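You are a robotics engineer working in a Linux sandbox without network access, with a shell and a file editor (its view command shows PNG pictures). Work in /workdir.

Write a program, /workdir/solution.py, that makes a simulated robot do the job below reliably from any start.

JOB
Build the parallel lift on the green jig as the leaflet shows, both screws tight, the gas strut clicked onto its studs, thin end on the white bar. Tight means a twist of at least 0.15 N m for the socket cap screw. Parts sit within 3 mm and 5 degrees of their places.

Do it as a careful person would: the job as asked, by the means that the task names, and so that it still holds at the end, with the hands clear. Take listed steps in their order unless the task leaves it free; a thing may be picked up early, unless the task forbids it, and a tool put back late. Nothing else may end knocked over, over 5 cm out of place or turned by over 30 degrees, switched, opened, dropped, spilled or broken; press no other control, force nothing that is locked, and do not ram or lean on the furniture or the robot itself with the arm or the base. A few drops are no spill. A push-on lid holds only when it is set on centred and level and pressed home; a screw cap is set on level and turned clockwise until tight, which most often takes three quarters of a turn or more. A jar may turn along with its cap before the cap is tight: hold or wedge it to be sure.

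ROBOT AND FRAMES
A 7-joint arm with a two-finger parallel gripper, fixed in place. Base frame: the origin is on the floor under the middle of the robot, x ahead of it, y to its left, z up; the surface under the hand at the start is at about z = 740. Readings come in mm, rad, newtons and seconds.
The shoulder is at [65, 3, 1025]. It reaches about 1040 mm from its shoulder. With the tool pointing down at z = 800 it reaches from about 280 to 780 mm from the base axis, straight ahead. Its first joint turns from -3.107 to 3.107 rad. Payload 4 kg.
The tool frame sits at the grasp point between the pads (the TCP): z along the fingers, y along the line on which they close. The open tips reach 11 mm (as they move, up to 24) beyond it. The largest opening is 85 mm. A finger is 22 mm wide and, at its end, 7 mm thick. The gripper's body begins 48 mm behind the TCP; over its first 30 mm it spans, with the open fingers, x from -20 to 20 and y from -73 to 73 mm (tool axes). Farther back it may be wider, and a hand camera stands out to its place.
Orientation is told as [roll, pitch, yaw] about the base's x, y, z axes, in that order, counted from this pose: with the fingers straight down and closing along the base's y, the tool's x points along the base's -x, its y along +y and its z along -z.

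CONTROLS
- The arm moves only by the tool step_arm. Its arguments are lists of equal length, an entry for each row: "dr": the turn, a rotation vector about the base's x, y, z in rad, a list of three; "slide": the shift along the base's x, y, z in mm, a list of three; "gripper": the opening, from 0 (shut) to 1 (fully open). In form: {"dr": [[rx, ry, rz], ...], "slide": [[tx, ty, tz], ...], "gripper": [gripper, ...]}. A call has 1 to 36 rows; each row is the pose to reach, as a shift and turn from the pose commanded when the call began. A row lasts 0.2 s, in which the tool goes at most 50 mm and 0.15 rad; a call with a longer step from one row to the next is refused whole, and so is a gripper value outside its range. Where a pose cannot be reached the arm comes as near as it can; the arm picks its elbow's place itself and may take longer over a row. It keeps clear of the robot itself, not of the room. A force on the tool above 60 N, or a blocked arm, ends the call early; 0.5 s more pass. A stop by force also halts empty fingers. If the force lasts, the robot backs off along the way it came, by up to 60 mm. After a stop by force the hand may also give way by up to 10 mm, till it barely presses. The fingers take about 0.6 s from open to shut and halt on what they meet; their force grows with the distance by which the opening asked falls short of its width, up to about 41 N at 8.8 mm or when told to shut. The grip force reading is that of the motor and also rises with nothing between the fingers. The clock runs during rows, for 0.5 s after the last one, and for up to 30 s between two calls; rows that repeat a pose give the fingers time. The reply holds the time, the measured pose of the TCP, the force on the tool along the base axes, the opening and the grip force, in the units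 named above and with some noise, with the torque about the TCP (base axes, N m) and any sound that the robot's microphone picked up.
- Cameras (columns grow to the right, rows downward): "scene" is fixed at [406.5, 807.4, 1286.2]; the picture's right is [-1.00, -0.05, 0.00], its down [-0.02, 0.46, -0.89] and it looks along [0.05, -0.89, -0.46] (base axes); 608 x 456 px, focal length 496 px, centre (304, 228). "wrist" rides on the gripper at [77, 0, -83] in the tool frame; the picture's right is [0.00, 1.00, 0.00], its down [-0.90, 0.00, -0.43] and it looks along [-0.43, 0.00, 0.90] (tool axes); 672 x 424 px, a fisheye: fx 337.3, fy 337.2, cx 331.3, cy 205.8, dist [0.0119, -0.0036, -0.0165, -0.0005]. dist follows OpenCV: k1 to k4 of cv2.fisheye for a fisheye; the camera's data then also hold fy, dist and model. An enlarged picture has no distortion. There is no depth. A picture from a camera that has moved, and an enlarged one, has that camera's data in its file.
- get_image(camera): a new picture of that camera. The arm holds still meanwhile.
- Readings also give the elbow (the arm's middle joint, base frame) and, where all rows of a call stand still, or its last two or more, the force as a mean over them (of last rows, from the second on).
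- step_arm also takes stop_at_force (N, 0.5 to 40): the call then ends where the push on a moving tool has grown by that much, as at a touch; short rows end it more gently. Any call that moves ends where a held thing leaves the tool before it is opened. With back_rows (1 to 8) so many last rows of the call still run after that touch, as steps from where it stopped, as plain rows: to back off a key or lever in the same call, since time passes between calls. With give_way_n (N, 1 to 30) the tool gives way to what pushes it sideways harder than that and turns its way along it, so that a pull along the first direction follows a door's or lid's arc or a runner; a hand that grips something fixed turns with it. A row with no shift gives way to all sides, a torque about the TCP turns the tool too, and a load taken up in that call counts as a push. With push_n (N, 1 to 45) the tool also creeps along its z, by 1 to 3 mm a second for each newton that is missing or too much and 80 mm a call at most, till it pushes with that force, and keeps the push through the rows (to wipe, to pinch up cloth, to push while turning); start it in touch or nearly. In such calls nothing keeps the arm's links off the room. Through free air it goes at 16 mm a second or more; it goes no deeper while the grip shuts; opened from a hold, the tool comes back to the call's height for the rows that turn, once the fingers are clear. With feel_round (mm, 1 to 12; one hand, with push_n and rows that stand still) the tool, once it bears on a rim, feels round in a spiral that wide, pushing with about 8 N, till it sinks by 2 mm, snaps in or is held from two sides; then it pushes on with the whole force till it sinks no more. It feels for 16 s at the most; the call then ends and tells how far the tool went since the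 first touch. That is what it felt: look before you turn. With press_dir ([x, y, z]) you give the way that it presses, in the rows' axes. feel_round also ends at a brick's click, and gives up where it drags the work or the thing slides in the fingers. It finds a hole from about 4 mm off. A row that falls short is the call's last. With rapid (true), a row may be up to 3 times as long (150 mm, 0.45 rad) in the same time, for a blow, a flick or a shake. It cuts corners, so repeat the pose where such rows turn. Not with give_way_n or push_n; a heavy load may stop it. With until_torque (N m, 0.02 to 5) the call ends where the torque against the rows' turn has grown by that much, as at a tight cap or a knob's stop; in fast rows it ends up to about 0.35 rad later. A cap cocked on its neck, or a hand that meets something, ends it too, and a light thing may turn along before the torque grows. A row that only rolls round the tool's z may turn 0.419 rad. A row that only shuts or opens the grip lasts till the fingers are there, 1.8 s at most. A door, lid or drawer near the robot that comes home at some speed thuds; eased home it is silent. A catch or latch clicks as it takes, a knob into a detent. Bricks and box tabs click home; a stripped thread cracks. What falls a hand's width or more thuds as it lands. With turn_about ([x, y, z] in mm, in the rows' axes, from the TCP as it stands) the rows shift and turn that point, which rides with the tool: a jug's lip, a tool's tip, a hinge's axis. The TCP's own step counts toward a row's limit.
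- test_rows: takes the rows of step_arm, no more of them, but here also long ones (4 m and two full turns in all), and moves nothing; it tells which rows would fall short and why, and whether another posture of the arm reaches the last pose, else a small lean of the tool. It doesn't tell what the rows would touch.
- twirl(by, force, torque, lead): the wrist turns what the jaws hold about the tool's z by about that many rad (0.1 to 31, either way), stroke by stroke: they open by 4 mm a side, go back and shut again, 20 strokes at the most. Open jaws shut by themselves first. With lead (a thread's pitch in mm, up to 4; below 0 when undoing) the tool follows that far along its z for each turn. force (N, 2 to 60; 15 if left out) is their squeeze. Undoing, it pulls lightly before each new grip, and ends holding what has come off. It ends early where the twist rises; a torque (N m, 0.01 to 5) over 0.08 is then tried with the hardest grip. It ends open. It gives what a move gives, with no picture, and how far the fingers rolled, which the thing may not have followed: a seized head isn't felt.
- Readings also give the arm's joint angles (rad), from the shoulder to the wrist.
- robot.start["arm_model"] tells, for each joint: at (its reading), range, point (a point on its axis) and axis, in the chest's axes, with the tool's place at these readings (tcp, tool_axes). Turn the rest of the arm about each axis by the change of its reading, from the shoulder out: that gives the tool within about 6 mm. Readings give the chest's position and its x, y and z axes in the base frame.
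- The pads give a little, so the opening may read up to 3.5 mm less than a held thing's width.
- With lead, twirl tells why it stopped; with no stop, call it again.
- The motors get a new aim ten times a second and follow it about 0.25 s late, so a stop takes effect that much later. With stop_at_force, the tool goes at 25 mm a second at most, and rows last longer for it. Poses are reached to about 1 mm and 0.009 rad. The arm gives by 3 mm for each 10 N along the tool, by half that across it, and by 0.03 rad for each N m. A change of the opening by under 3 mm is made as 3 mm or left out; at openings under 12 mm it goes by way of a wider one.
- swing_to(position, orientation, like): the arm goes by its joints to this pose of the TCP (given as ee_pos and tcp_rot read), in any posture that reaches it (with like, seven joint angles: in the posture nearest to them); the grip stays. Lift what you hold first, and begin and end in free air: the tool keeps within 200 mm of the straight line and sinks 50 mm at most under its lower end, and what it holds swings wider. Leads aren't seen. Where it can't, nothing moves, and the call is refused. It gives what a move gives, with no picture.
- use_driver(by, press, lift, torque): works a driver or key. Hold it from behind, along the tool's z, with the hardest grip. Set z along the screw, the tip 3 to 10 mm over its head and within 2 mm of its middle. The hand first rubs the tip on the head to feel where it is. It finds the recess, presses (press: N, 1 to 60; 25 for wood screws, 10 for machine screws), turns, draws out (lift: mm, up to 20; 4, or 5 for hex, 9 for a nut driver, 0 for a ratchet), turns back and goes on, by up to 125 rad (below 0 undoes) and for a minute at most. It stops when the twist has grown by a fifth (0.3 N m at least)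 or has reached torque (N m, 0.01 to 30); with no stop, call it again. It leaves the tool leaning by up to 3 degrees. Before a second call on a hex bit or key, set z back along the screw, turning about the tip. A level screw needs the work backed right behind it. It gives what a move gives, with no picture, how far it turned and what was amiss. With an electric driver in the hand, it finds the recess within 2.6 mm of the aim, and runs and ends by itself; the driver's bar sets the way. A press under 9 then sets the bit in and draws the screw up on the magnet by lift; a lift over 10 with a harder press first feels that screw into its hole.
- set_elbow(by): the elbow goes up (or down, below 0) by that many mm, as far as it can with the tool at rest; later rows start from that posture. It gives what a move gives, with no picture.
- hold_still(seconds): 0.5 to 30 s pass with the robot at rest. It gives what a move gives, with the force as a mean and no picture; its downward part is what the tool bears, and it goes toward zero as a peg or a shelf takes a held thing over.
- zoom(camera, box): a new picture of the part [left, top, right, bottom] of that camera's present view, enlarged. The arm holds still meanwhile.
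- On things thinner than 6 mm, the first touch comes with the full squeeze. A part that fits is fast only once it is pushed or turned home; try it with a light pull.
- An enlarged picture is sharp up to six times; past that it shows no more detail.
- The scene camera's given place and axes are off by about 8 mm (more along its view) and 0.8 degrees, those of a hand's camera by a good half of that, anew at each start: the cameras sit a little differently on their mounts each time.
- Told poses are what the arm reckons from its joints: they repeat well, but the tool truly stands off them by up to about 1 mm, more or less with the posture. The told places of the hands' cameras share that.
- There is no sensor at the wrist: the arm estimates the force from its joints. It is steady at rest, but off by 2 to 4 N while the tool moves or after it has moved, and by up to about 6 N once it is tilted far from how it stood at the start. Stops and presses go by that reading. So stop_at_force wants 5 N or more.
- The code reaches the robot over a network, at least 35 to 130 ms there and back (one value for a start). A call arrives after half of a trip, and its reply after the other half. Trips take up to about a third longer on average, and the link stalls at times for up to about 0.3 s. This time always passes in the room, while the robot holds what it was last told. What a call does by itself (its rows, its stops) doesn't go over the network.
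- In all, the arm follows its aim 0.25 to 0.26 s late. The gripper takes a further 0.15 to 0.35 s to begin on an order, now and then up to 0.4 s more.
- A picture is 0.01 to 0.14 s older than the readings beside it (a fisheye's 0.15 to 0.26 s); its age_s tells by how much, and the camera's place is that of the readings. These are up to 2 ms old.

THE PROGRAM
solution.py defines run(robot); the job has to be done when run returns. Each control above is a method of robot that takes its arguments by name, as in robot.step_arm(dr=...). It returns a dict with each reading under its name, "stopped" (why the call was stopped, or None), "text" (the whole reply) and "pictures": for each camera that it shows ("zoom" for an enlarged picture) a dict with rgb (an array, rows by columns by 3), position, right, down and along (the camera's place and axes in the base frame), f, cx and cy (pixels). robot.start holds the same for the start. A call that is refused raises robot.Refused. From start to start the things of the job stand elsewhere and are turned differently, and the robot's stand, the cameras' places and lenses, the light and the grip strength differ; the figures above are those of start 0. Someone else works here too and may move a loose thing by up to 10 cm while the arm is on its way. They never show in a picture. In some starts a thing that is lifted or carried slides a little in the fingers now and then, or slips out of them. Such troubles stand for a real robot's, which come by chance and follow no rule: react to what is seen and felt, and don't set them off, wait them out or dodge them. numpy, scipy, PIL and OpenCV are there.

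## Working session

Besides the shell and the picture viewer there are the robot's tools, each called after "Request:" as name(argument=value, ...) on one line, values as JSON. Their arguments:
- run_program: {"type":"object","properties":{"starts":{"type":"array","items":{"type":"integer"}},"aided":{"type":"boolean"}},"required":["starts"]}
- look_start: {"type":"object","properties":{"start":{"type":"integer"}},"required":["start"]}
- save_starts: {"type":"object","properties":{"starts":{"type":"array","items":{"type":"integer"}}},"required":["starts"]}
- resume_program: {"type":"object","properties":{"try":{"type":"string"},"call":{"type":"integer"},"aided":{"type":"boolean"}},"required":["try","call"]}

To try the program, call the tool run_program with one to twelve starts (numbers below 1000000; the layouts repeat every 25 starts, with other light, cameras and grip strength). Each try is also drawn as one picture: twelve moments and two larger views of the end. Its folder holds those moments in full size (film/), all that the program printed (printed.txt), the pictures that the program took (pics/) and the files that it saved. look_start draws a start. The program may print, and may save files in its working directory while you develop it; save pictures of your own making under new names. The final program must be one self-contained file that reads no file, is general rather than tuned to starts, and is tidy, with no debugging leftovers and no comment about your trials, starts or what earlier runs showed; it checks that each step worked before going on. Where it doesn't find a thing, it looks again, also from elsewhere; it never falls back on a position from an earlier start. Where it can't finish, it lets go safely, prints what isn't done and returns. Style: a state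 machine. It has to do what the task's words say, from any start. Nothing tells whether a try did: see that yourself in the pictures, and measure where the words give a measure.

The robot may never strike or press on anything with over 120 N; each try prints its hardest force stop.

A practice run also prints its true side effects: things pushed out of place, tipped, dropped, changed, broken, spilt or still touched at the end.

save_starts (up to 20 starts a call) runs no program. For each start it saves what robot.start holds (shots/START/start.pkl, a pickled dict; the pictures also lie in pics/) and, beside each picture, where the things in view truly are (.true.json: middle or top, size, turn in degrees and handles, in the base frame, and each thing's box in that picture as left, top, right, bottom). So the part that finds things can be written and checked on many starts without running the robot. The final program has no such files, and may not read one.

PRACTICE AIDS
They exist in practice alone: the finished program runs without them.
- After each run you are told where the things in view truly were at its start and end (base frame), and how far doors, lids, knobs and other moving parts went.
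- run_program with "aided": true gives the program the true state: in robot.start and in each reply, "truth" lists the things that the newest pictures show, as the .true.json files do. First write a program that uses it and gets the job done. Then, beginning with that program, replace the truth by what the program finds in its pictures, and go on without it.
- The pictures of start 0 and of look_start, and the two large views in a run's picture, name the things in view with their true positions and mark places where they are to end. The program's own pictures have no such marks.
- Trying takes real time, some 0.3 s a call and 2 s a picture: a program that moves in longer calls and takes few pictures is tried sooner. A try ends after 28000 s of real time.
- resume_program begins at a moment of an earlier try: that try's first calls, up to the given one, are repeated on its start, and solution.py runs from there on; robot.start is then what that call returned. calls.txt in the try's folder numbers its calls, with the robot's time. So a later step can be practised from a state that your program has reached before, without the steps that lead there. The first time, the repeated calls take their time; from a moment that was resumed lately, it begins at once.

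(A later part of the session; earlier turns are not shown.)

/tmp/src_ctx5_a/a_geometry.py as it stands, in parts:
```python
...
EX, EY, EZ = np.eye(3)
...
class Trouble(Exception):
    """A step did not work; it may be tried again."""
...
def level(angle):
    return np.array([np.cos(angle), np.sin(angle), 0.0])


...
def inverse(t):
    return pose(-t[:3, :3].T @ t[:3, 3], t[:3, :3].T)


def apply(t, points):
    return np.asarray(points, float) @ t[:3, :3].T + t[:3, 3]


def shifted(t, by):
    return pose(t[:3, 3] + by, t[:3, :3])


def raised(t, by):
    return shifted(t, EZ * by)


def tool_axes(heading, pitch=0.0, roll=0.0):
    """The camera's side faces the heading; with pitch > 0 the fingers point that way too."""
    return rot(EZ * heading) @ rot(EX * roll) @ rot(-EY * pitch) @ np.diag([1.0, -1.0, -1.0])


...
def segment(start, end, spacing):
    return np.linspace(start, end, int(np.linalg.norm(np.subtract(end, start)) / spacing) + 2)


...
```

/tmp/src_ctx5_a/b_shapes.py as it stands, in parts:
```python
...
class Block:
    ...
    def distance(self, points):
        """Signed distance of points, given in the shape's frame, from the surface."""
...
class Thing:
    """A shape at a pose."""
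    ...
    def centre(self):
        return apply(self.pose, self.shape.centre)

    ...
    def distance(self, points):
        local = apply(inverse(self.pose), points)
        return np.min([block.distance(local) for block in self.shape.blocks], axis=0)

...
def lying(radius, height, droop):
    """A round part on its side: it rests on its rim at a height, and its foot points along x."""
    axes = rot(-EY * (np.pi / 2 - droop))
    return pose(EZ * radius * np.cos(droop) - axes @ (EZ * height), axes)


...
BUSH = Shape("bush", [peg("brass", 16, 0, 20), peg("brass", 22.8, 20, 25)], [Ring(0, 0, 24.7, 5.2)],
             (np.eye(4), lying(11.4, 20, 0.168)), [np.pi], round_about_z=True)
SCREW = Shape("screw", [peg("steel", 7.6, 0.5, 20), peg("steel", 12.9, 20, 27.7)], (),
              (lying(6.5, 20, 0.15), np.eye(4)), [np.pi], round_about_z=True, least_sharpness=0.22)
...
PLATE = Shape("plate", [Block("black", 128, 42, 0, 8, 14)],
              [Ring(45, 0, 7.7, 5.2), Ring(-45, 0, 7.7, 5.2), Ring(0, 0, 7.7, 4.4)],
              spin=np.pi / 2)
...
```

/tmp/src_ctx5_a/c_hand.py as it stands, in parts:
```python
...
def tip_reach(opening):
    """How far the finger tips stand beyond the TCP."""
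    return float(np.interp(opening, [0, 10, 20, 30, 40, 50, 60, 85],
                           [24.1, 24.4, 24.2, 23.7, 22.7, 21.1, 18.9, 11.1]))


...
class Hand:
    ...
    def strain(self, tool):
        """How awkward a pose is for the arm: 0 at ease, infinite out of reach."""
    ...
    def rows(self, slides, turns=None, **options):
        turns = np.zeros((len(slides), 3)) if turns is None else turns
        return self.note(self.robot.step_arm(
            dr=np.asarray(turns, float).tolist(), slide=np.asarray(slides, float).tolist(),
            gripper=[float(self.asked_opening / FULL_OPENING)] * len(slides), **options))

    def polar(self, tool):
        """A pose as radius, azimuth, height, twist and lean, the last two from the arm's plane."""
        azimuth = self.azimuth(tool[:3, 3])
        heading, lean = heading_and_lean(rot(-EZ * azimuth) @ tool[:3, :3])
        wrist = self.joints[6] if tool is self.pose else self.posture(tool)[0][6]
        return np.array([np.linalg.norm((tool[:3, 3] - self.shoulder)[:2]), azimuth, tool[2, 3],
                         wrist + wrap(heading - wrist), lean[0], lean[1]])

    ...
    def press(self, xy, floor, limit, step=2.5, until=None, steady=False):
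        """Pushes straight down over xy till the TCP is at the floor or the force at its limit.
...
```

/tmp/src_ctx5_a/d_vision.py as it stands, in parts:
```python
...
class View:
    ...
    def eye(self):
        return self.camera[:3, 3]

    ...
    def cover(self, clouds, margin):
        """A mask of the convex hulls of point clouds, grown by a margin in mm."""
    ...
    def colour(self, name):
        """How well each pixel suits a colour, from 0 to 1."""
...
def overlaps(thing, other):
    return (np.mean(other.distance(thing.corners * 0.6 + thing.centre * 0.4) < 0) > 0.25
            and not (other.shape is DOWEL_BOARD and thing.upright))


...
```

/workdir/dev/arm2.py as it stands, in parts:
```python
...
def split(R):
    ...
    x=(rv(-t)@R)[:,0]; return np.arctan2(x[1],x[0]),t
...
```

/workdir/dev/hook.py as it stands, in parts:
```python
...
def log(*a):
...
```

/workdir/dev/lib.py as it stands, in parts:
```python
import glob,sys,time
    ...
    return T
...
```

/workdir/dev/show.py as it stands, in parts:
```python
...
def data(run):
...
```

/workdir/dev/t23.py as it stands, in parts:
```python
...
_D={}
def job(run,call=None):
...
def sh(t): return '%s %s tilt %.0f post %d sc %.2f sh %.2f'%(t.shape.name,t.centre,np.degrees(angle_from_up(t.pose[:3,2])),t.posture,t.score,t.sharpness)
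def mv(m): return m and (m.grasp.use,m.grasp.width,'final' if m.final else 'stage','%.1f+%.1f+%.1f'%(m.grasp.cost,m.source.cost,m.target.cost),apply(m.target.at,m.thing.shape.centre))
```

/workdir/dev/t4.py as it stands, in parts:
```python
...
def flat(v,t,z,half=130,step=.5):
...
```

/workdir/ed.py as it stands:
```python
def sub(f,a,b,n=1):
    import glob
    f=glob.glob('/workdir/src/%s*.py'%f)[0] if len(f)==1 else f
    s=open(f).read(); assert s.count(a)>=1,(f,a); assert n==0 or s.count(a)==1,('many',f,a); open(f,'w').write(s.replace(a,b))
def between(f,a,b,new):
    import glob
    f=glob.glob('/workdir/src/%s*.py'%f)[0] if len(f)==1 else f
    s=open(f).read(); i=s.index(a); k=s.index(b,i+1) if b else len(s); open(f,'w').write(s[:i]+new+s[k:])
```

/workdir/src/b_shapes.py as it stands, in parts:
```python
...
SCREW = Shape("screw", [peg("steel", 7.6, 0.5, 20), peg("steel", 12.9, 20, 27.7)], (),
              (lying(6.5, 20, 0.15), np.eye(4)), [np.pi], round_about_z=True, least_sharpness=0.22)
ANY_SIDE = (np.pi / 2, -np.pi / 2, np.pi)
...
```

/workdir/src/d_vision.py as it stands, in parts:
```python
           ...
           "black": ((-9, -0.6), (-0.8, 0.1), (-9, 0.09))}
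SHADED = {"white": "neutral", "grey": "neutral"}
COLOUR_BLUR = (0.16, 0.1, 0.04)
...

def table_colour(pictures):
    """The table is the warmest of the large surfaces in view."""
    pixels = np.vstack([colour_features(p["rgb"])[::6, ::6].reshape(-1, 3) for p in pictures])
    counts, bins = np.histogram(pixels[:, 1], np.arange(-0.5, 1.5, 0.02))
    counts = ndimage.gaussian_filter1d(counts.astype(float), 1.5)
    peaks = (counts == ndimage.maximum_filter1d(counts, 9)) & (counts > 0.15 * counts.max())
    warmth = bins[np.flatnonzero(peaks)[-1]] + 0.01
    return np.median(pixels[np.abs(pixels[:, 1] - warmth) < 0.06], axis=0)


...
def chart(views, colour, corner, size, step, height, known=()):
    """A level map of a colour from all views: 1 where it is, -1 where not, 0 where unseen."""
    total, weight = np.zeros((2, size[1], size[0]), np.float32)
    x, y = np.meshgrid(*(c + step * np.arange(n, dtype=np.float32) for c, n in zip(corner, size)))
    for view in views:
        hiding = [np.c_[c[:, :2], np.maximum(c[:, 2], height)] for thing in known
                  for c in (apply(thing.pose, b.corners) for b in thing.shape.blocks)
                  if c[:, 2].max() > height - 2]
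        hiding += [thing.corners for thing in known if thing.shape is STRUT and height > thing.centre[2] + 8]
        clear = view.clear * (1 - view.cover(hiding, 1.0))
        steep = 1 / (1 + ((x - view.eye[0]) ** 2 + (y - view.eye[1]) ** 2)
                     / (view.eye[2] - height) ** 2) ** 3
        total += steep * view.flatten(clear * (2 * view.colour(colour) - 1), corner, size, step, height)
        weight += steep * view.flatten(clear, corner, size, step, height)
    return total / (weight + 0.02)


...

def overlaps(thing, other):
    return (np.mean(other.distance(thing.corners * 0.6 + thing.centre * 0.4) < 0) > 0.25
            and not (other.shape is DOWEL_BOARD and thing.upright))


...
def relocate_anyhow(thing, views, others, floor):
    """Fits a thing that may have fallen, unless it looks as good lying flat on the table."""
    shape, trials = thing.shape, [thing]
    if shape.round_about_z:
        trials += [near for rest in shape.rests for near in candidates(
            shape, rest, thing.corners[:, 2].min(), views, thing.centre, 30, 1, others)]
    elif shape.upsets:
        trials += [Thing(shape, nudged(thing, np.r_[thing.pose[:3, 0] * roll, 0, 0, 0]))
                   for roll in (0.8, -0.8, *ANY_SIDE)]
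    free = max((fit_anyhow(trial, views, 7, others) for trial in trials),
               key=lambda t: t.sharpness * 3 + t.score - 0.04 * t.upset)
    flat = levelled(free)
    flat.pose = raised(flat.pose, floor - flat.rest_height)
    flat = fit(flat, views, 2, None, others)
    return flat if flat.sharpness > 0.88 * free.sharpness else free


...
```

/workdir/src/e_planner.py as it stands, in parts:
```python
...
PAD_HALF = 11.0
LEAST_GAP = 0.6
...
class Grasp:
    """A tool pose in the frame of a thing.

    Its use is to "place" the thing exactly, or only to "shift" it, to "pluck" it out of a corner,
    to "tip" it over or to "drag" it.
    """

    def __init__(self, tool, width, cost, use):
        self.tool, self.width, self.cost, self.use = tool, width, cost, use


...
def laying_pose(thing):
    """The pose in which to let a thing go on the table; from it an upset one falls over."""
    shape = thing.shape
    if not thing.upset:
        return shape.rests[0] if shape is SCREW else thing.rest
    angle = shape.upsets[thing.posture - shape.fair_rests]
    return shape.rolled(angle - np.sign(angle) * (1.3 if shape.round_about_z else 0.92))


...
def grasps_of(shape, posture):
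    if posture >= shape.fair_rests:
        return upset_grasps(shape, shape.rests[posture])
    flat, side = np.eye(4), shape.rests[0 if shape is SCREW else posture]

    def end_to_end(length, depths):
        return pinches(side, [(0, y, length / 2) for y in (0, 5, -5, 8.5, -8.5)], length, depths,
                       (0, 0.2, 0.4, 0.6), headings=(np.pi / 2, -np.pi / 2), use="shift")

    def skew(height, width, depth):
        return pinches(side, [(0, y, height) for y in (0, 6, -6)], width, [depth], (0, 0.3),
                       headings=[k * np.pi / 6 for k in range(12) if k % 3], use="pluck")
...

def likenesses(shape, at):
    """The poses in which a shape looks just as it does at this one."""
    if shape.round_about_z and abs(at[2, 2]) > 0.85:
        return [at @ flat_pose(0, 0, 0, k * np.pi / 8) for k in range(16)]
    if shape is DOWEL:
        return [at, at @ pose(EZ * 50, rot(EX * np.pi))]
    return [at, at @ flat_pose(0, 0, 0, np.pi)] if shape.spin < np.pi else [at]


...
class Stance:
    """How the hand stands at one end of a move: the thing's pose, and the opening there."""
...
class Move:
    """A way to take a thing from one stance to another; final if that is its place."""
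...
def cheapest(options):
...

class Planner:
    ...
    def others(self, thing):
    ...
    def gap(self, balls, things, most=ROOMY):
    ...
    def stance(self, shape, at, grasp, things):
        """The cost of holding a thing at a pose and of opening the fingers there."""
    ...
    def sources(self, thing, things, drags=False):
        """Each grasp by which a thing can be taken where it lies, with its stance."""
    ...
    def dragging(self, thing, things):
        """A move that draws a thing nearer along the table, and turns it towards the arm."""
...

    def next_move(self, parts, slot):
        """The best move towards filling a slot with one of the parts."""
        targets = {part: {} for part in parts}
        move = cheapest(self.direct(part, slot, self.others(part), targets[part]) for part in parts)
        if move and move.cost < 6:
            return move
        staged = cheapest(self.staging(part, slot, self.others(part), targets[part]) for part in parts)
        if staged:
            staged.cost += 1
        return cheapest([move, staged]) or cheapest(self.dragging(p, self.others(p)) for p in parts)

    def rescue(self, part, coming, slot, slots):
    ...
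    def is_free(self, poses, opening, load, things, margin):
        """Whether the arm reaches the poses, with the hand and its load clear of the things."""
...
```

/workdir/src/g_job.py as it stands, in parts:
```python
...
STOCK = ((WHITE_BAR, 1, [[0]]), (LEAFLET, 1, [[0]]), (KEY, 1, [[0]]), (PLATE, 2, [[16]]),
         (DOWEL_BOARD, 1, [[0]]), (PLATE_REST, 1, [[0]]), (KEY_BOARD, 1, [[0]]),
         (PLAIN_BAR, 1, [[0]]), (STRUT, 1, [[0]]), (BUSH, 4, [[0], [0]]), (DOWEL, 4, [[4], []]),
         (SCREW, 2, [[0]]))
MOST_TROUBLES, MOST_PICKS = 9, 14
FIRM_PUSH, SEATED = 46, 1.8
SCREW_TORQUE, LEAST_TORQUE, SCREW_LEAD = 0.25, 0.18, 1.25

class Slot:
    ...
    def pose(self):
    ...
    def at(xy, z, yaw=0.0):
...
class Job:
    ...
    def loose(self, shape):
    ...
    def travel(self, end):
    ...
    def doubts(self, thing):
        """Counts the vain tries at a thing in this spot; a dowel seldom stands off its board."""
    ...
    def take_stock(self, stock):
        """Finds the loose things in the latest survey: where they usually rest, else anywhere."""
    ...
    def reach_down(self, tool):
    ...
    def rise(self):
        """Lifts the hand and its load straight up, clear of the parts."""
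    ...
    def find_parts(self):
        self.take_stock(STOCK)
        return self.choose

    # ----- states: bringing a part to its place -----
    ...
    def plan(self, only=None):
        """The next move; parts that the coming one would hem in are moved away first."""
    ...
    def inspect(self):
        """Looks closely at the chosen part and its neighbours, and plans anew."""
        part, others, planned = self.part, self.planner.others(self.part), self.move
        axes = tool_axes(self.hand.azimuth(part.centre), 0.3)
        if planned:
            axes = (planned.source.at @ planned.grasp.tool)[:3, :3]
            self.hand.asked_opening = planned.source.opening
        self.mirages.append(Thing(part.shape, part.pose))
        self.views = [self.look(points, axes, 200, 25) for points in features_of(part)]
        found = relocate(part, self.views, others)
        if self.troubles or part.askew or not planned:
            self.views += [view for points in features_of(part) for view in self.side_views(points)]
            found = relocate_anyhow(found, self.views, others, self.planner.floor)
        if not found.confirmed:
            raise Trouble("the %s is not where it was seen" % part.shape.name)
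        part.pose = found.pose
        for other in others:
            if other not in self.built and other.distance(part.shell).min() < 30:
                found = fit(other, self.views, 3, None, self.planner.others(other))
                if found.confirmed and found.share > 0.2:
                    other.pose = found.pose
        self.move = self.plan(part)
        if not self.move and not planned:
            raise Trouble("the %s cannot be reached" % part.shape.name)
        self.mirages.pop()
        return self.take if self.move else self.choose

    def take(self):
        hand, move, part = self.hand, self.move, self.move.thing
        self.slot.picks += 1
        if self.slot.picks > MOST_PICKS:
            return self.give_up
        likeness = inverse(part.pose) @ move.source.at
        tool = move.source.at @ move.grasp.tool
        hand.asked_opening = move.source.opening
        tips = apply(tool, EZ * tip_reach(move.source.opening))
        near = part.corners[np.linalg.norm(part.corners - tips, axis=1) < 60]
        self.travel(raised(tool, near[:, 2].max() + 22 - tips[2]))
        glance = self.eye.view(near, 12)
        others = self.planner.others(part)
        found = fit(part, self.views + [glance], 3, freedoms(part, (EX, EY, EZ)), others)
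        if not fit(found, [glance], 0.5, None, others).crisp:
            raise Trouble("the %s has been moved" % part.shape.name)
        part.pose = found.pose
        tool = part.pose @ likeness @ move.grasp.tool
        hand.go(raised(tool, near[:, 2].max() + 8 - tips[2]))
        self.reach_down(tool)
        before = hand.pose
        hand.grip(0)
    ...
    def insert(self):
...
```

```bash
cd /workdir && f=runs/035_start41/log.txt; awk '/DROPPED screw 1/{on=1} on' $f | grep -E "^==|^!!|move |DROPP|SLIDE|PUSHED|twirl|^       screw|thud|left the tool" | grep -v TEXT | uniq | cut -c1-180 | head -130
```

```text
   DROPPED screw 1 near [ 602.66 -180.26  845.4 ] pic 119
!! aim Trouble('the arm did not get where it was sent (None)')
== recover screw 1 after call 814
== survey screw 1 after call 815
== find_parts screw 1 after call 835
       screw [514.89 -50.42 745.55] yaw 175.1 sc 0.75 sh 0.42 wk 0.00 share 1.00
       screw [668.85 -71.   797.61] yaw -0.7 sc 0.78 sh 0.71 wk 0.33 share 1.00
== choose screw 1 after call 835
   move screw [668.85 -71.   797.61] stage cost 1.5+1.0+4.4 open 27 27 from [616.5   -0.1  826.72   1.43  -0.25   0.1 ] to [685.59   0.18 767.8   -0.64  -0.63  -0.57]
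== inspect screw 1 after call 835
!! inspect Trouble('the screw is not where it was seen')
   move screw [668.85 -71.   797.61] stage cost 1.5+1.0+4.4 open 27 27 from [616.5   -0.1  826.72   1.43  -0.25   0.1 ] to [685.59   0.18 767.8   -0.64  -0.63  -0.57]
== recover screw 1 after call 841
== survey screw 1 after call 841
== find_parts screw 1 after call 861
       screw [514.81 -50.24 745.55] yaw 175.0 sc 0.74 sh 0.41 wk 0.00 share 1.00
       screw [670.06 -69.9  807.02] yaw 0.1 sc 0.88 sh 0.76 wk 0.00 share 1.00
== choose screw 1 after call 861
   move screw [670.06 -69.9  807.02] final cost 1.4+0.3+0.5 open 27 27 from [600.92  -0.13 832.74   0.52   0.23  -0.41] to [613.5   -0.03 825.32  -0.76  -0.32  -0.34]
== inspect screw 1 after call 861
== choose screw 1 after call 867
   move screw [514.81 -50.24 745.55] final cost 0.3+0.9+2.5 open 27 27 from [443.85  -0.11 767.48   0.02   0.01  -0.25] to [610.19  -0.02 818.45   2.38  -0.81  -0.84]
== inspect screw 1 after call 868
   move screw [515.03 -50.69 744.07] stage cost 1.0+0.0+3.5 open 27 27 from [447.07  -0.11 765.53   0.02   0.     0.  ] to [609.36   0.16 767.01  -0.16  -0.    -0.  ]
== take screw 1 after call 874
== lay_down screw 1 after call 880
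== leave_on_table screw 1 after call 886
== choose screw 1 after call 888
   move screw [672.08  98.78 745.55] final cost 0.3+0.1+2.5 open 27 27 from [606.45   0.16 767.48  -0.16  -0.04  -0.25] to [610.19  -0.02 818.45   2.38  -0.81  -0.84]
== inspect screw 1 after call 888
   move screw [671.99  98.35 743.95] stage cost 1.0+0.0+2.9 open 27 27 from [609.19   0.16 765.41  -0.16   0.    -0.  ] to [609.36   0.16 767.01  -0.16  -0.    -0.  ]
== take screw 1 after call 894
== lay_down screw 1 after call 900
== leave_on_table screw 1 after call 906
== choose screw 1 after call 908
   move screw [672.08  98.78 745.55] final cost 0.3+0.1+2.5 open 27 27 from [606.45   0.16 767.48  -0.16  -0.04  -0.25] to [610.19  -0.02 818.45   2.38  -0.81  -0.84]
== inspect screw 1 after call 908
   move screw [671.85  98.68 744.06] stage cost 1.0+0.0+2.9 open 27 27 from [609.1    0.16 765.52  -0.16   0.    -0.  ] to [609.36   0.16 767.01  -0.16  -0.    -0.  ]
== take screw 1 after call 914
== lay_down screw 1 after call 920
== leave_on_table screw 1 after call 926
== choose screw 1 after call 928
   move screw [672.08  98.78 745.55] final cost 0.3+0.1+2.5 open 27 27 from [606.45   0.16 767.48  -0.16  -0.04  -0.25] to [610.19  -0.02 818.45   2.38  -0.81  -0.84]
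== inspect screw 1 after call 928
   move screw [672.06  98.8  744.36] final cost 0.3+0.1+2.5 open 27 27 from [606.43   0.16 766.28  -0.16  -0.04  -0.25] to [610.19  -0.02 818.45   2.38  -0.81  -0.84]
== take screw 1 after call 934
== aim screw 1 after call 940
      SLIDE 0.0
== insert screw 1 after call 943
== choose screw 1 after call 951
   move screw [672.38  98.83 744.34] final cost 0.3+0.1+2.5 open 27 27 from [606.43   0.16 766.28  -0.16  -0.04  -0.25] to [609.84  -0.02 818.45   2.38  -0.81  -0.84]
== tighten screw 1 after call 952
   #955 twirl n0 {'by': 25, 'force': 15, 'torque': 0.25, 'lead': 1.25} pos [683.8 -25.5 824.7] F [ 1.2 -0.1  0.9] w 20.7 j2 0.67  
   #956 twirl n0 {'by': 25, 'force': 15, 'torque': 0.25, 'lead': 1.25} pos [683.7 -25.5 823. ] F [ 1.   1.  -0.6] w 20.4 j2 0.68  
   #957 twirl n0 {'by': 25, 'force': 15, 'torque': 0.25, 'lead': 1.25} pos [683.5 -25.5 821.8] F [ 0.8 -0.1 -0.3] w 18.4 j2 0.15 the twist at the wrist rose to the torque asked for
   PUSHED proud 0.40
== choose screw 1 after call 971
== inspect screw 2 after call 971
!! inspect Trouble('the screw cannot be reached')
== recover screw 2 after call 977
== survey screw 2 after call 978
== find_parts screw 2 after call 998
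       screw [683.97 -26.06 787.6 ] yaw 0.0 sc 1.00 sh 0.00 wk 0.00 share 0.00
       screw [684.23 -25.82 802.41] yaw -0.0 sc 0.91 sh 0.82 wk 0.00 share 1.00
== choose screw 2 after call 998
   move screw [684.23 -25.82 802.41] final cost 1.4+0.6+0.5 open 27 27 from [613.76  -0.02 828.13  -0.76  -0.32  -0.34] to [601.76  -0.45 825.32  -0.73  -0.31  -0.35]
== inspect screw 2 after call 998
   move screw [683.92 -26.36 794.7 ] final cost 1.9+2.4+0.5 open 27 27 from [610.24  -0.06 821.14   0.6    0.29  -0.38] to [599.11  -0.48 826.05   0.63   0.3   -0.37]
== take screw 2 after call 1004
!! take Trouble('the fingers did not get the screw')
== recover screw 2 after call 1010
== survey screw 2 after call 1012
== find_parts screw 2 after call 1032
       screw [683.97 -26.06 787.6 ] yaw 0.0 sc 1.00 sh 0.00 wk 0.00 share 0.00
       screw [683.93 -25.5  802.45] yaw -0.5 sc 0.86 sh 0.80 wk 0.33 share 0.84
== choose screw 2 after call 1032
   move screw [683.93 -25.5  802.45] stage cost 1.0+0.8+4.3 open 27 27 from [625.43  -0.05 830.56  -1.53   0.25   0.04] to [692.73   0.19 765.61  -1.24  -0.79  -0.28]
== inspect screw 2 after call 1032
== choose screw 2 after call 1038
== inspect screw 2 after call 1039
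!! inspect Trouble('the screw cannot be reached')
== recover screw 2 after call 1045
== survey screw 2 after call 1045
== find_parts screw 2 after call 1065
       screw [683.97 -26.06 787.6 ] yaw 0.0 sc 1.00 sh 0.00 wk 0.00 share 0.00
       screw [683.09 -29.19 810.92] yaw -0.2 sc 0.92 sh 0.79 wk 0.00 share 0.99
== choose screw 2 after call 1065
   move screw [683.09 -29.19 810.92] final cost 1.4+0.4+0.5 open 27 27 from [612.74  -0.03 836.64  -0.76  -0.32  -0.34] to [601.76  -0.45 825.32  -0.73  -0.31  -0.35]
== inspect screw 2 after call 1065
== choose screw 2 after call 1071
== inspect screw 2 after call 1071
!! inspect Trouble('the screw cannot be reached')
== recover screw 2 after call 1077
== survey screw 2 after call 1078
== find_parts screw 2 after call 1098
       screw [683.97 -26.06 787.6 ] yaw 0.0 sc 1.00 sh 0.00 wk 0.00 share 0.00
       screw [683.81 -25.21 809.42] yaw 0.0 sc 0.91 sh 0.82 wk 0.00 share 1.00
== choose screw 2 after call 1098
   move screw [683.81 -25.21 809.42] final cost 1.4+0.4+0.5 open 27 27 from [613.32  -0.02 835.14  -0.76  -0.32  -0.34] to [601.76  -0.45 825.32  -0.73  -0.31  -0.35]
== inspect screw 2 after call 1098
== choose screw 2 after call 1104
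== inspect screw 2 after call 1105
   move screw [683.76 -25.91 794.74] final cost 1.9+2.3+0.5 open 27 27 from [609.23  -0.03 821.19  -0.51  -0.25  -0.4 ] to [597.73  -0.45 826.05  -0.48  -0.24  -0.41]
== take screw 2 after call 1111
!! take Trouble('the fingers did not get the screw')
== recover screw 2 after call 1117
== survey screw 2 after call 1119
== find_parts screw 2 after call 1139
       screw [683.97 -26.06 787.6 ] yaw 0.0 sc 1.00 sh 0.00 wk 0.00 share 0.00
       screw [684.35 -22.9  810.18] yaw -0.1 sc 0.89 sh 0.80 wk 0.27 share 0.78
== choose screw 2 after call 1139
   move screw [684.35 -22.9  810.18] stage cost 0.0+1.5+3.7 open 27 27 from [625.99  -0.06 828.09   1.61   1.15   0.08] to [628.39   0.15 765.51  -0.67   0.     0.  ]
== inspect screw 2 after call 1139
   move screw [684.4  -26.21 797.18] stage cost 1.6+1.8+4.5 open 27 27 from [627.73  -0.02 825.98   1.34  -0.31   0.06] to [694.72   0.19 766.48  -1.16  -0.93  -0.21]
== take screw 2 after call 1145
!! take Trouble('the screw has been moved')
== recover screw 2 after call 1147
== survey screw 2 after call 1147
== find_parts screw 2 after call 1167
       screw [683.97 -26.06 787.6 ] yaw 0.0 sc 1.00 sh 0.00 wk 0.00 share 0.00
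       screw [671.25 -71.26 810.1 ] yaw 0.0 sc 0.87 sh 0.63 wk 0.00 share 1.00
== choose screw 2 after call 1167
   move screw [671.25 -71.26 810.1 ] final cost 1.4+0.3+0.5 open 27 27 from [602.27  -0.13 835.82   0.52   0.23  -0.41] to [601.76  -0.45 825.32  -0.73  -0.31  -0.35]
== inspect screw 2 after call 1167
!! inspect Trouble('the screw is not where it was seen')
   move screw [671.25 -71.26 810.1 ] final cost 1.4+0.3+0.5 open 27 27 from [602.27  -0.13 835.82   0.52   0.23  -0.41] to [601.76  -0.45 825.32  -0.73  -0.31  -0.35]
== recover screw 2 after call 1173
== survey screw 2 after call 1173
== find_parts screw 2 after call 1193
       screw [683.97 -26.06 787.6 ] yaw 0.0 sc 1.00 sh 0.00 wk 0.00 share 0.00
```

```bash
cd /workdir && f=runs/035_start37/log.txt; awk '/DROPPED plate 2/{on=1} on' $f | grep -E "^==|^!!|move |DROPP|SLIDE|PUSHED|twirl|^       plate|thud|left the tool|fit r2" | grep -v TEXT | uniq | cut -c1-180 | head -40; grep -n "60 N\|stopped in" $f | cut -c1-200 | head
```

```text
   DROPPED plate 2 near [ 567.36 -320.88  868.4 ] pic 89
!! aim Trouble('the arm did not get where it was sent (None)')
== recover plate 2 after call 714
== survey plate 2 after call 714
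== find_parts plate 2 after call 734
       plate [682.99 -26.44 789.71] yaw 0.0 sc 1.00 sh 0.00 wk 0.00 share 0.00
       plate rest [ 607.1  -439.7   748.21] yaw -83.8 sc 0.84 sh 0.54 wk 0.00 share 1.00
       plate [ 567.83 -339.77  749.16] yaw -1.5 sc 0.36 sh 0.52 wk 0.04 share 1.00
== choose plate 2 after call 734
   move plate [ 567.83 -339.77  749.16] stage cost 0.5+2.2+2.0 open 56 56 from [611.14  -0.59 768.32   0.57   0.04   0.  ] to [660.     0.23 763.39  -0.23   0.    -0.  ]
== inspect plate 2 after call 734
      fit r2.3 f6 plate [ 568.06 -340.29  748.04] yaw -1.8 sc 0.47 sh 0.48 wk 0.15 share 1.00 moved [0. 0. 0.] turn 0.0 pics [99, 100, 101]
      fit r2.0 f- plate [ 567.01 -339.96  744.21] yaw -1.7 sc 0.29 sh 0.31 wk 0.00 share 1.00 moved [-1.05  0.33  0.  ] turn 0.2 pics [99, 100, 101]
== choose plate 2 after call 740
== inspect plate 2 after call 741
      fit r2.3 f6 plate [ 567.98 -340.14  747.74] yaw -1.8 sc 0.58 sh 0.50 wk 0.15 share 1.00 moved [0. 0. 0.] turn 0.0 pics [102, 103, 104]
      fit r2.0 f- plate [ 567.61 -340.42  744.21] yaw -2.2 sc 0.41 sh 0.31 wk 0.00 share 1.00 moved [-0.38 -0.29  0.  ] turn 0.2 pics [102, 103, 104]
!! inspect Trouble('the plate cannot be reached')
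== recover plate 2 after call 747
== survey plate 2 after call 747
== find_parts plate 2 after call 767
       plate [682.99 -26.44 789.71] yaw 0.0 sc 1.00 sh 0.00 wk 0.00 share 0.00
       plate rest [ 607.17 -439.38  748.21] yaw -83.9 sc 0.87 sh 0.53 wk 0.00 share 0.89
       plate [682.62 -25.85 793.95] yaw 0.2 sc 0.66 sh 0.51 wk 0.00 share 1.00
== choose plate 2 after call 767
== inspect plate 2 after call 767
      fit r2.3 f6 plate [682.02 -26.19 789.29] yaw 0.4 sc 0.57 sh 0.41 wk 0.01 share 0.91 moved [0. 0. 0.] turn 0.0 pics [115, 116, 117]
      fit r2.0 f- plate [680.59 -21.91 744.21] yaw 0.5 sc 0.62 sh 0.45 wk 0.00 share 0.26 moved [-1.43  4.27  0.  ] turn 0.1 pics [115, 116, 117]
!! inspect Trouble('the plate cannot be reached')
== recover plate 2 after call 773
== survey plate 2 after call 773
== find_parts plate 2 after call 793
       plate [682.99 -26.44 789.71] yaw 0.0 sc 1.00 sh 0.00 wk 0.00 share 0.00
       plate rest [ 607.14 -439.43  748.21] yaw -83.8 sc 0.93 sh 0.54 wk 0.00 share 0.92
       plate [ 606.18 -275.13  759.47] yaw 0.5 sc 0.66 sh 0.45 wk 0.14 share 0.45
== choose plate 2 after call 793
== inspect plate 2 after call 793
      fit r2.3 f6 plate [ 606.74 -275.4   758.67] yaw 0.3 sc 0.60 sh 0.36 wk 0.19 share 0.42 moved [0. 0. 0.] turn 0.0 pics [128, 129, 130]
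      fit r2.0 f- plate [ 606.42 -277.18  744.21] yaw -0.0 sc 0.69 sh 0.45 wk 0.00 share 0.22 moved [-0.32 -1.79  0.  ] turn 0.5 pics [128, 129, 130]
!! inspect Trouble('the plate cannot be reached')
857:   #479 step_arm n1  pos [729.9 -25.8 810.5] F [-1.3  1.4  2.4] w 14.0 j2 0.10 stopped in row 1: the force on the tool passed its limit at 61 N (the readings are from after the stop); the commande
858:      TEXT 0.0, 1.0]] | stops so far: 1, the hardest at 61 N | stopped in row 1: the force on the tool passed its limit at 61 N (the readings are from after the stop); the commanded pose is now th
1066:   #604 step_arm n1  pos [ 652.5 -276.5  810.2] F [-1.5  2.9  2.4] w 13.5 j2 0.21 stopped in row 1: the held thing left the tool; the commanded pose is now the measured one 
1067:      TEXT 0.0, 1.0]] | stops so far: 1, the hardest at 61 N | stopped in row 1: the held thing left the tool; the commanded pose is now the measured one
1166:   #663 step_arm n1  pos [ 561.4 -276.4  810.4] F [-1.7  1.6 -0.8] w 12.7 j2 0.42 stopped in row 1: the held thing left the tool; the commanded pose is now the measured one 
1167:      TEXT 0]] | stops so far: 1, the hardest at 61 N | stopped in row 1: the held thing left the tool; the commanded pose is now the measured one
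```

```bash
cd /workdir/dev && python show.py 035_start37 99 100 101
```

```text
(no output)
```

View /tmp/a.png

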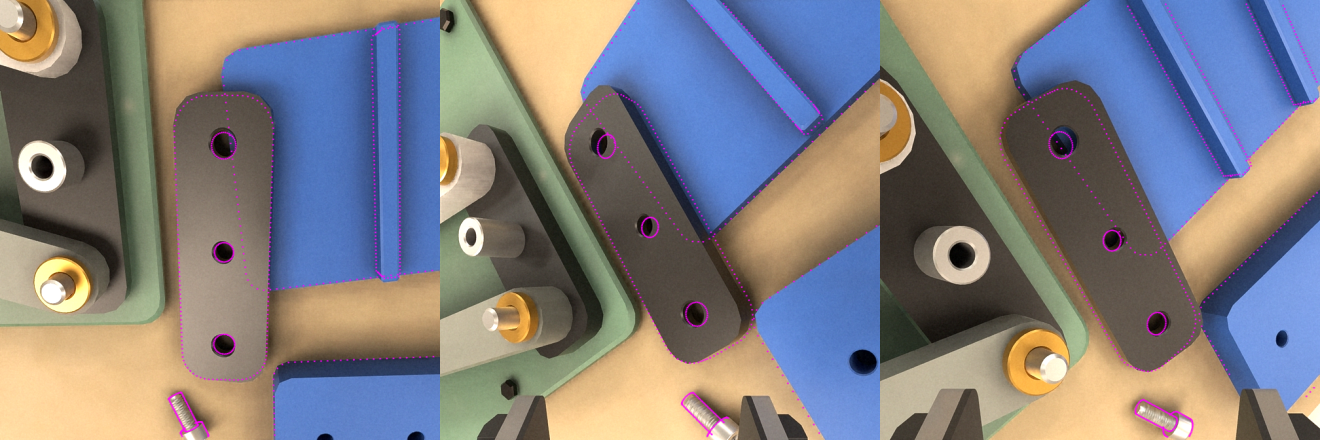

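```bash
cd /workdir && python - <<'E'
from ed import *
# screw: no upright rest
sub('b','''              (lying(6.5, 20, 0.15), np.eye(4)), [np.pi], round_about_z=True, least_sharpness=0.22)''',
'''              [lying(6.5, 20, 0.15)], [np.pi], round_about_z=True, least_sharpness=0.22)''')
sub('e','''        return shape.rests[0] if shape is SCREW else thing.rest
''','''        return thing.rest
''')
sub('e','shape.rests[0 if shape is SCREW else posture]','shape.rests[posture]')
# lookalikes are masked
sub('d','''SHADED = {''','''PALE = {None, "steel", "neutral", "white", "grey"}
SHADED = {''')
sub('d','''def table_colour(pictures):''','''def alike(colour, other):
    return colour == other or {colour, other} <= PALE or {colour, other} == {"neutral", "black"}


def table_colour(pictures):''')
between('d','''    total, weight = np.zeros((2, size[1], size[0]), np.float32)''','''        steep = 1 /''','''    total, weight = np.zeros((2, size[1], size[0]), np.float32)
    x, y = np.meshgrid(*(c + step * np.arange(n, dtype=np.float32) for c, n in zip(corner, size)))
    hiding = []
    for thing, block in [(thing, block) for thing in known for block in thing.shape.blocks]:
        corners = apply(thing.pose, block.corners)
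        if alike(colour, block.colour):
            hiding.append(corners)
        elif corners[:, 2].max() > height - 2:
            hiding.append(np.maximum(corners, [-np.inf, -np.inf, height]))
    for view in views:
        clear = view.clear * (1 - view.cover(hiding, 1.0))
''')
sub('d','''    """A level map of a colour from all views: 1 where it is, -1 where not, 0 where unseen."""
''','''    """A level map of a colour from all views: 1 where it is, -1 where not, 0 where unseen.

    Known things are left out where they hide that level or could be taken for the colour.
    """
''')
sub('d','''def overlaps(thing, other):
''','''def overlaps(thing, other):
    if thing.shape is other.shape and np.linalg.norm((thing.centre - other.centre)[:2]) < 9:
        return True
''')
sub('d','''    return flat if flat.sharpness > 0.88 * free.sharpness else free
''','''    near = np.abs(flat.corners - free.corners).max() < 3.5
    return flat if near or flat.sharpness > 0.88 * free.sharpness and flat.share > 0.8 * free.share else free
''')
# nudge
sub('e','''    Its use is to "place" the thing exactly, or only to "shift" it, to "pluck" it out of a corner,
    to "tip" it over or to "drag" it.
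''','''    Its use is to "place" the thing exactly, or only to "shift" it, to "pluck" it out of a corner,
    to "tip" it over, to "drag" it, or to "nudge" it with the shut finger tips.
''')
sub('e','''def likenesses(shape, at):''','''def touches(thing):
    """Ways to lay an edge of the shut finger tips on top of a thing."""
    found = []
    for block, share in itertools.product(thing.shape.blocks, (0, 0.7, -0.7)):
        longest = np.eye(3)[block.half.argmax()] * block.half
        plumb = apply(thing.pose @ block.frame, share * longest) + np.outer(np.arange(0, 40, 0.3), EZ)
        top = plumb[thing.distance(plumb) < 0.3][-1]
        for k, pitch in itertools.product(range(12), (0.08, 0.4, 0.75)):
            axes = tool_axes(k * np.pi / 6, pitch)
            tool = pose(top - axes @ [4 - PAD_HALF, 0, tip_reach(0)], axes)
            found.append(Grasp(inverse(thing.pose) @ tool, 0, 2 * pitch + abs(share)
                               + (thing.corners[:, 2].max() - top[2]) / 6, "nudge"))
    return sorted(found, key=lambda grasp: grasp.cost)


def likenesses(shape, at):''')
sub('e','''    def next_move(self, parts, slot):''','''    def nudging(self, thing, things):
        """A move that draws a thing, with the finger tips on its top, to where it can be taken."""
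        def room(at):
            shell = Thing(thing.shape, at).shell
            return self.gap((shell, np.zeros(len(shell))), things, 0)

        ends = []
        for k, length in itertools.product(range(12), (14, 30)):
            way = [shifted(thing.pose, level(k * np.pi / 6) * length * s) for s in (0, 0.5, 1)]
            moved = Thing(thing.shape, way[-1])
            if (min(map(room, way)) > room(thing.pose) - 1
                    and cv2.pointPolygonTest(self.table, tuple(moved.centre[:2]), True) > 25):
                ends.append((min([grasp.cost + stance.cost for grasp, stance
                                  in self.sources(moved, things)], default=30) - length / 15, way))
        grasps = [grasp for grasp in touches(thing)
                  if self.hand.strain(thing.pose @ grasp.tool) < 2.5
                  and self.is_free([thing.pose @ grasp.tool], 0, None, things, LEAST_GAP)]
        for (cost, way), grasp in itertools.product(sorted(ends, key=lambda end: end[0]), grasps):
            if self.is_free([at @ grasp.tool for at in way], 0, None, things, LEAST_GAP):
                return Move(thing, grasp, Stance(0.0, way[0], 0), Stance(cost, way[-1], 0), False)
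        return None

    def next_move(self, parts, slot):''')
sub('e','''        return cheapest([move, staged]) or cheapest(self.dragging(p, self.others(p)) for p in parts)
''','''        return (cheapest([move, staged])
                or cheapest(self.dragging(part, self.others(part)) for part in parts)
                or cheapest(self.nudging(part, self.others(part)) for part in parts))
''')
E
cat > /tmp/a.py <<'E'
import sys; sys.path.insert(0,'/workdir/dev')
from t23 import *
for run,call,shape in (('035_start37',740,PLATE),('035_start28',None,BUSH),('035_start26',680,BUSH),('035_start41',971,SCREW)):
    j,D=job(run,call)
    for t in j.loose(shape):
        t0=time.time(); m=j.plan(t); print(run,sh(t),mv(m),'%.0f s'%(time.time()-t0))
        if m: T=m.source.at@m.grasp.tool; print('     ',j.hand.polar(T))
E
python /tmp/a.py
```

```text
035_start37 plate [ 568.06 -340.29  748.04] tilt 9 post 0 sc 1.00 sh 0.00 ('nudge', 0, 'stage', '0.9+0.0+-0.6', array([ 594.04, -355.29,  748.04])) 20 s
      [615.75  -0.59 776.82   0.59   0.04  -0.07]
035_start28 bush [ 628.97 -139.89  766.55] tilt 80 post 1 sc 1.00 sh 0.00 ('nudge', 0, 'stage', '0.2+0.0+-2.0', array([ 613.97, -113.91,  766.55])) 6 s
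      [600.51  -0.24 804.5    0.24   0.02  -0.08]
035_start26 bush [ 638.53 -221.44  768.57] tilt 80 post 1 sc 1.00 sh 0.00 None 2 s
035_start26 bush [ 638.41 -221.92  764.45] tilt 80 post 1 sc 1.00 sh 0.00 None 5 s
035_start41 screw [668.76 -68.41 802.19] tilt 180 post 1 sc 1.00 sh 0.00 ('tip', np.float64(7.6), 'stage', '0.6+0.5+4.8', array([ 465.88, -107.97,  752.84])) 3 s
      [608.02  -0.11 830.92  -0.68  -0.31  -0.39]
```

```bash
cd /workdir && python - <<'E'
from ed import *
sub('g','''        self.move = self.plan(part)
        if not self.move and not planned:
            raise Trouble("the %s cannot be reached" % part.shape.name)
        self.mirages.pop()
        return self.take if self.move else self.choose

    def take(self):
        hand, move, part = self.hand, self.move, self.move.thing
        self.slot.picks += 1
        if self.slot.picks > MOST_PICKS:
            return self.give_up
''','''        self.move = self.plan(part)
        if not self.move and not planned:
            raise Trouble("the %s cannot be reached" % part.shape.name)
        self.mirages.pop()
        self.slot.picks += 1
        if self.slot.picks > MOST_PICKS:
            return self.give_up
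        if not self.move:
            return self.choose
        return self.nudge if self.move.grasp.use == "nudge" else self.take

    def nudge(self):
        """Draws a part that cannot be gripped out of its corner."""
        hand, move = self.hand, self.move
        tool, shift = move.source.at @ move.grasp.tool, (move.target.at - move.source.at)[:3, 3]
        hand.asked_opening = 0
        self.travel(raised(tool, 25))
        self.reach_down(raised(tool, 5))
        hand.press(tool[:2, 3], tool[2, 3] - 4, 4, step=1.5)
        hand.rows([-NUDGE_DEPTH * EZ] * 2 + list(segment(np.zeros(3), shift, 2.5) - NUDGE_DEPTH * EZ))
        self.last_held_at = apply(move.target.at, move.thing.shape.centre)
        self.rise()
        return self.survey

    def take(self):
        hand, move, part = self.hand, self.move, self.move.thing
''')
sub('g','MOST_TROUBLES, MOST_PICKS = 9, 14\nFIRM_PUSH, SEATED = 46, 1.8\n','MOST_TROUBLES, MOST_PICKS = 9, 16\nFIRM_PUSH, SEATED, NUDGE_DEPTH = 46, 1.8, 3.5\n')
sub('g','''        self.take_stock(STOCK)
        return self.choose
''','''        """Takes stock; a round part that has dropped into its place is left there."""
        self.take_stock(STOCK)
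        for slot in self.slots:
            for part in self.loose(slot.shape) if slot.shape.round_about_z else ():
                off = (part.pose - slot.pose)[:3, 3]
                if (not slot.filled and part.upright and np.hypot(*off[:2]) < 4
                        and off[2] < slot.entry + 10 and not self.doubts(part) > 1):
                    self.mirages.append(part)
                    self.planner.things[self.planner.things.index(part)] = slot.thing
                    slot.filled, slot.proud = True, slot.entry - slot.catch
        return self.choose
''')
E
cat > /tmp/a.py <<'E'
import sys; sys.path.insert(0,'/workdir/dev')
from t23 import *
j,D=job('035_start26',680); j.planner.things.remove(j.loose(BUSH)[1]); t=j.loose(BUSH)[0]
t0=time.time(); m=j.plan(t); print(sh(t),mv(m),'%.0f s'%(time.time()-t0))
m=j.planner.nudging(t,j.planner.others(t)); print(mv(m))
E
python /tmp/a.py
cat > dev/t24.py <<'E'
"""t24.py RUN[:pic] ... : take_stock on every survey after the first, against the truth"""
from t23 import *
import re
WORD={'dowel':'pivot dowel','bush':'flanged bush','screw':'cap screw','plate':'lift side plate','strut':'strut','plain bar':'plain','white bar':'studded'}
def surveys(run):
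    L=open(f'/workdir/runs/{run}/log.txt').read().split('\n'); out=[]; cur=None; pos=None; held=None
    for l in L:
        m=re.search(r'pos \[(.*?)\]',l)
        if m: pos=np.array(m[1].split(),float)
        if l.startswith('== recover') or l.startswith('== leave_on'): held=pos
        if l.startswith('== survey'): cur=[]; name=' '.join(l.split()[2:-3])
        elif l.startswith('== ') and cur is not None:
            if name and l.startswith('== find_parts'): out.append((name,cur,held,int(l.split()[-1])))
            cur=None
        elif cur is not None and ' zoom pic' in l: cur.append(int(l.split('pic')[1]))
    return out
if __name__=='__main__':
  for a in sys.argv[1:]:
    r,*only=a.split(':')
    for d in sorted(glob.glob(f'/workdir/runs/{r}*')):
      run=d.split('/')[-1]; seen=set(); D=data(run); import t23; t23._D.clear(); t23._D[run]=D
      for name,pics,held,call in surveys(run):
        if only and str(pics[0]) not in only: continue
        truth={(t['name'],tuple(t['centre']),t['tilt']) for k in pics for t in D['pics'][k]['truth']}
        nxt=[c for c in D['snaps'] if c>=call]
        if not nxt: continue
        j,_=job(run,min(nxt)); shape=next(s.shape for s in j.slots if s.name==name)
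        T=[(np.array(c),t) for n,c,t in truth if WORD[shape.name] in n and all(np.linalg.norm(b.centre-c)>4 for b in j.built if b.shape is shape)]
        key=tuple(sorted(tuple(c) for c,t in T))
        if key in seen and not only: continue
        seen.add(key)
        j.shots=[(dict(e['pic'],rgb=cv2.imdecode(e['pic']['png'],1)),e['pose'],e['opening']) for e in (D['pics'][k] for k in pics)]
        j.last_held_at=held; t0=time.time(); j.take_stock(STOCK); F=j.loose(shape)
        print(run,name,'pic',pics[0],'%.0f s'%(time.time()-t0),flush=True)
        for c,t in T:
            f=min(F,key=lambda f:np.linalg.norm((f.centre-c)*[1,1,.4]),default=None)
            if f is None or np.linalg.norm((f.centre-c)[:2])>12: print('    MISSED',c,t); continue
            F.remove(f)
            if np.linalg.norm(f.centre-c)>3 or f.askew: print('    ',c,t,'->',sh(f))
        for f in F: print('    GHOST',sh(f))
E
cd dev; (timeout 570 python t24.py 035_start26 035_start28 035_start31 > /tmp/o1.txt 2>&1 &); timeout 570 python t24.py 035_start33 035_start37 035_start41 > /tmp/o2.txt 2>&1; cat /tmp/o1.txt /tmp/o2.txt
```

```text
bush [ 638.53 -221.44  768.57] tilt 80 post 1 sc 1.00 sh 0.00 ('shift', 25, 'stage', '2.1+0.7+4.2', array([ 520.43, -194.71,  749.61])) 2 s
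None
035_start26 dowel 4 pic 31 54 s
035_start26 bush 3 pic 75 19 s
     [499.   0. 752.] 180 -> bush [495.14  -2.86 752.12] tilt 0 post 0 sc 0.53 sh 0.36
035_start26 bush 3 pic 92 50 s
     [499.   0. 752.] 180 -> bush [494.56   0.77 752.12] tilt 0 post 0 sc 0.48 sh 0.38
     [ 639. -222.  770.] 79 -> bush [ 637.45 -224.12  781.1 ] tilt 87 post 1 sc 0.72 sh 0.60
035_start26 bush 4 pic 169 50 s
    MISSED [499.   0. 752.] 180
    GHOST bush [688.41  27.39 787.79] tilt 0 post 0 sc 0.84 sh 0.50
035_start28 bush 1 pic 49 21 s
035_start28 bush 1 pic 63 23 s
     [666.  -2. 758.] 79 -> bush [656.23   1.85 752.01] tilt 0 post 0 sc 0.55 sh 0.37
035_start28 bush 3 pic 89 69 s
035_start28 bush 4 pic 108 19 s
     [ 628. -142.  758.] 79 -> bush [ 631.23 -141.26  752.01] tilt 0 post 0 sc 0.57 sh 0.39
035_start31 plate 1 pic 63 17 s
035_start33 dowel 4 pic 31 51 s
035_start33 plate 1 pic 79 28 s
     [ 692. -186.  792.] 24 -> plate [ 691.98 -183.99  799.55] tilt 0 post 0 sc 0.65 sh 0.45
035_start33 screw 2 pic 113 30 s
     [ 657. -224.  795.] 0 -> screw [ 655.09 -222.59  803.61] tilt 10 post 0 sc 0.91 sh 0.79
035_start37 dowel 1 pic 19 56 s
035_start37 plate 2 pic 89 32 s
     [ 568. -340.  749.] 170 -> plate [ 567.83 -339.77  749.16] tilt 2 post 0 sc 0.36 sh 0.52
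035_start41 bush 1 pic 51 22 s
035_start41 bush 1 pic 65 22 s
035_start41 bush 3 pic 87 21 s
035_start41 screw 1 pic 119 39 s
     [ 637. -230.  753.] 81 -> screw [ 635.69 -237.78  762.15] tilt 180 post 1 sc 0.62 sh 0.46
035_start41 screw 2 pic 166 35 s
     [ 637. -230.  753.] 81 -> screw [ 634.7  -239.36  760.16] tilt 180 post 1 sc 0.70 sh 0.45
```

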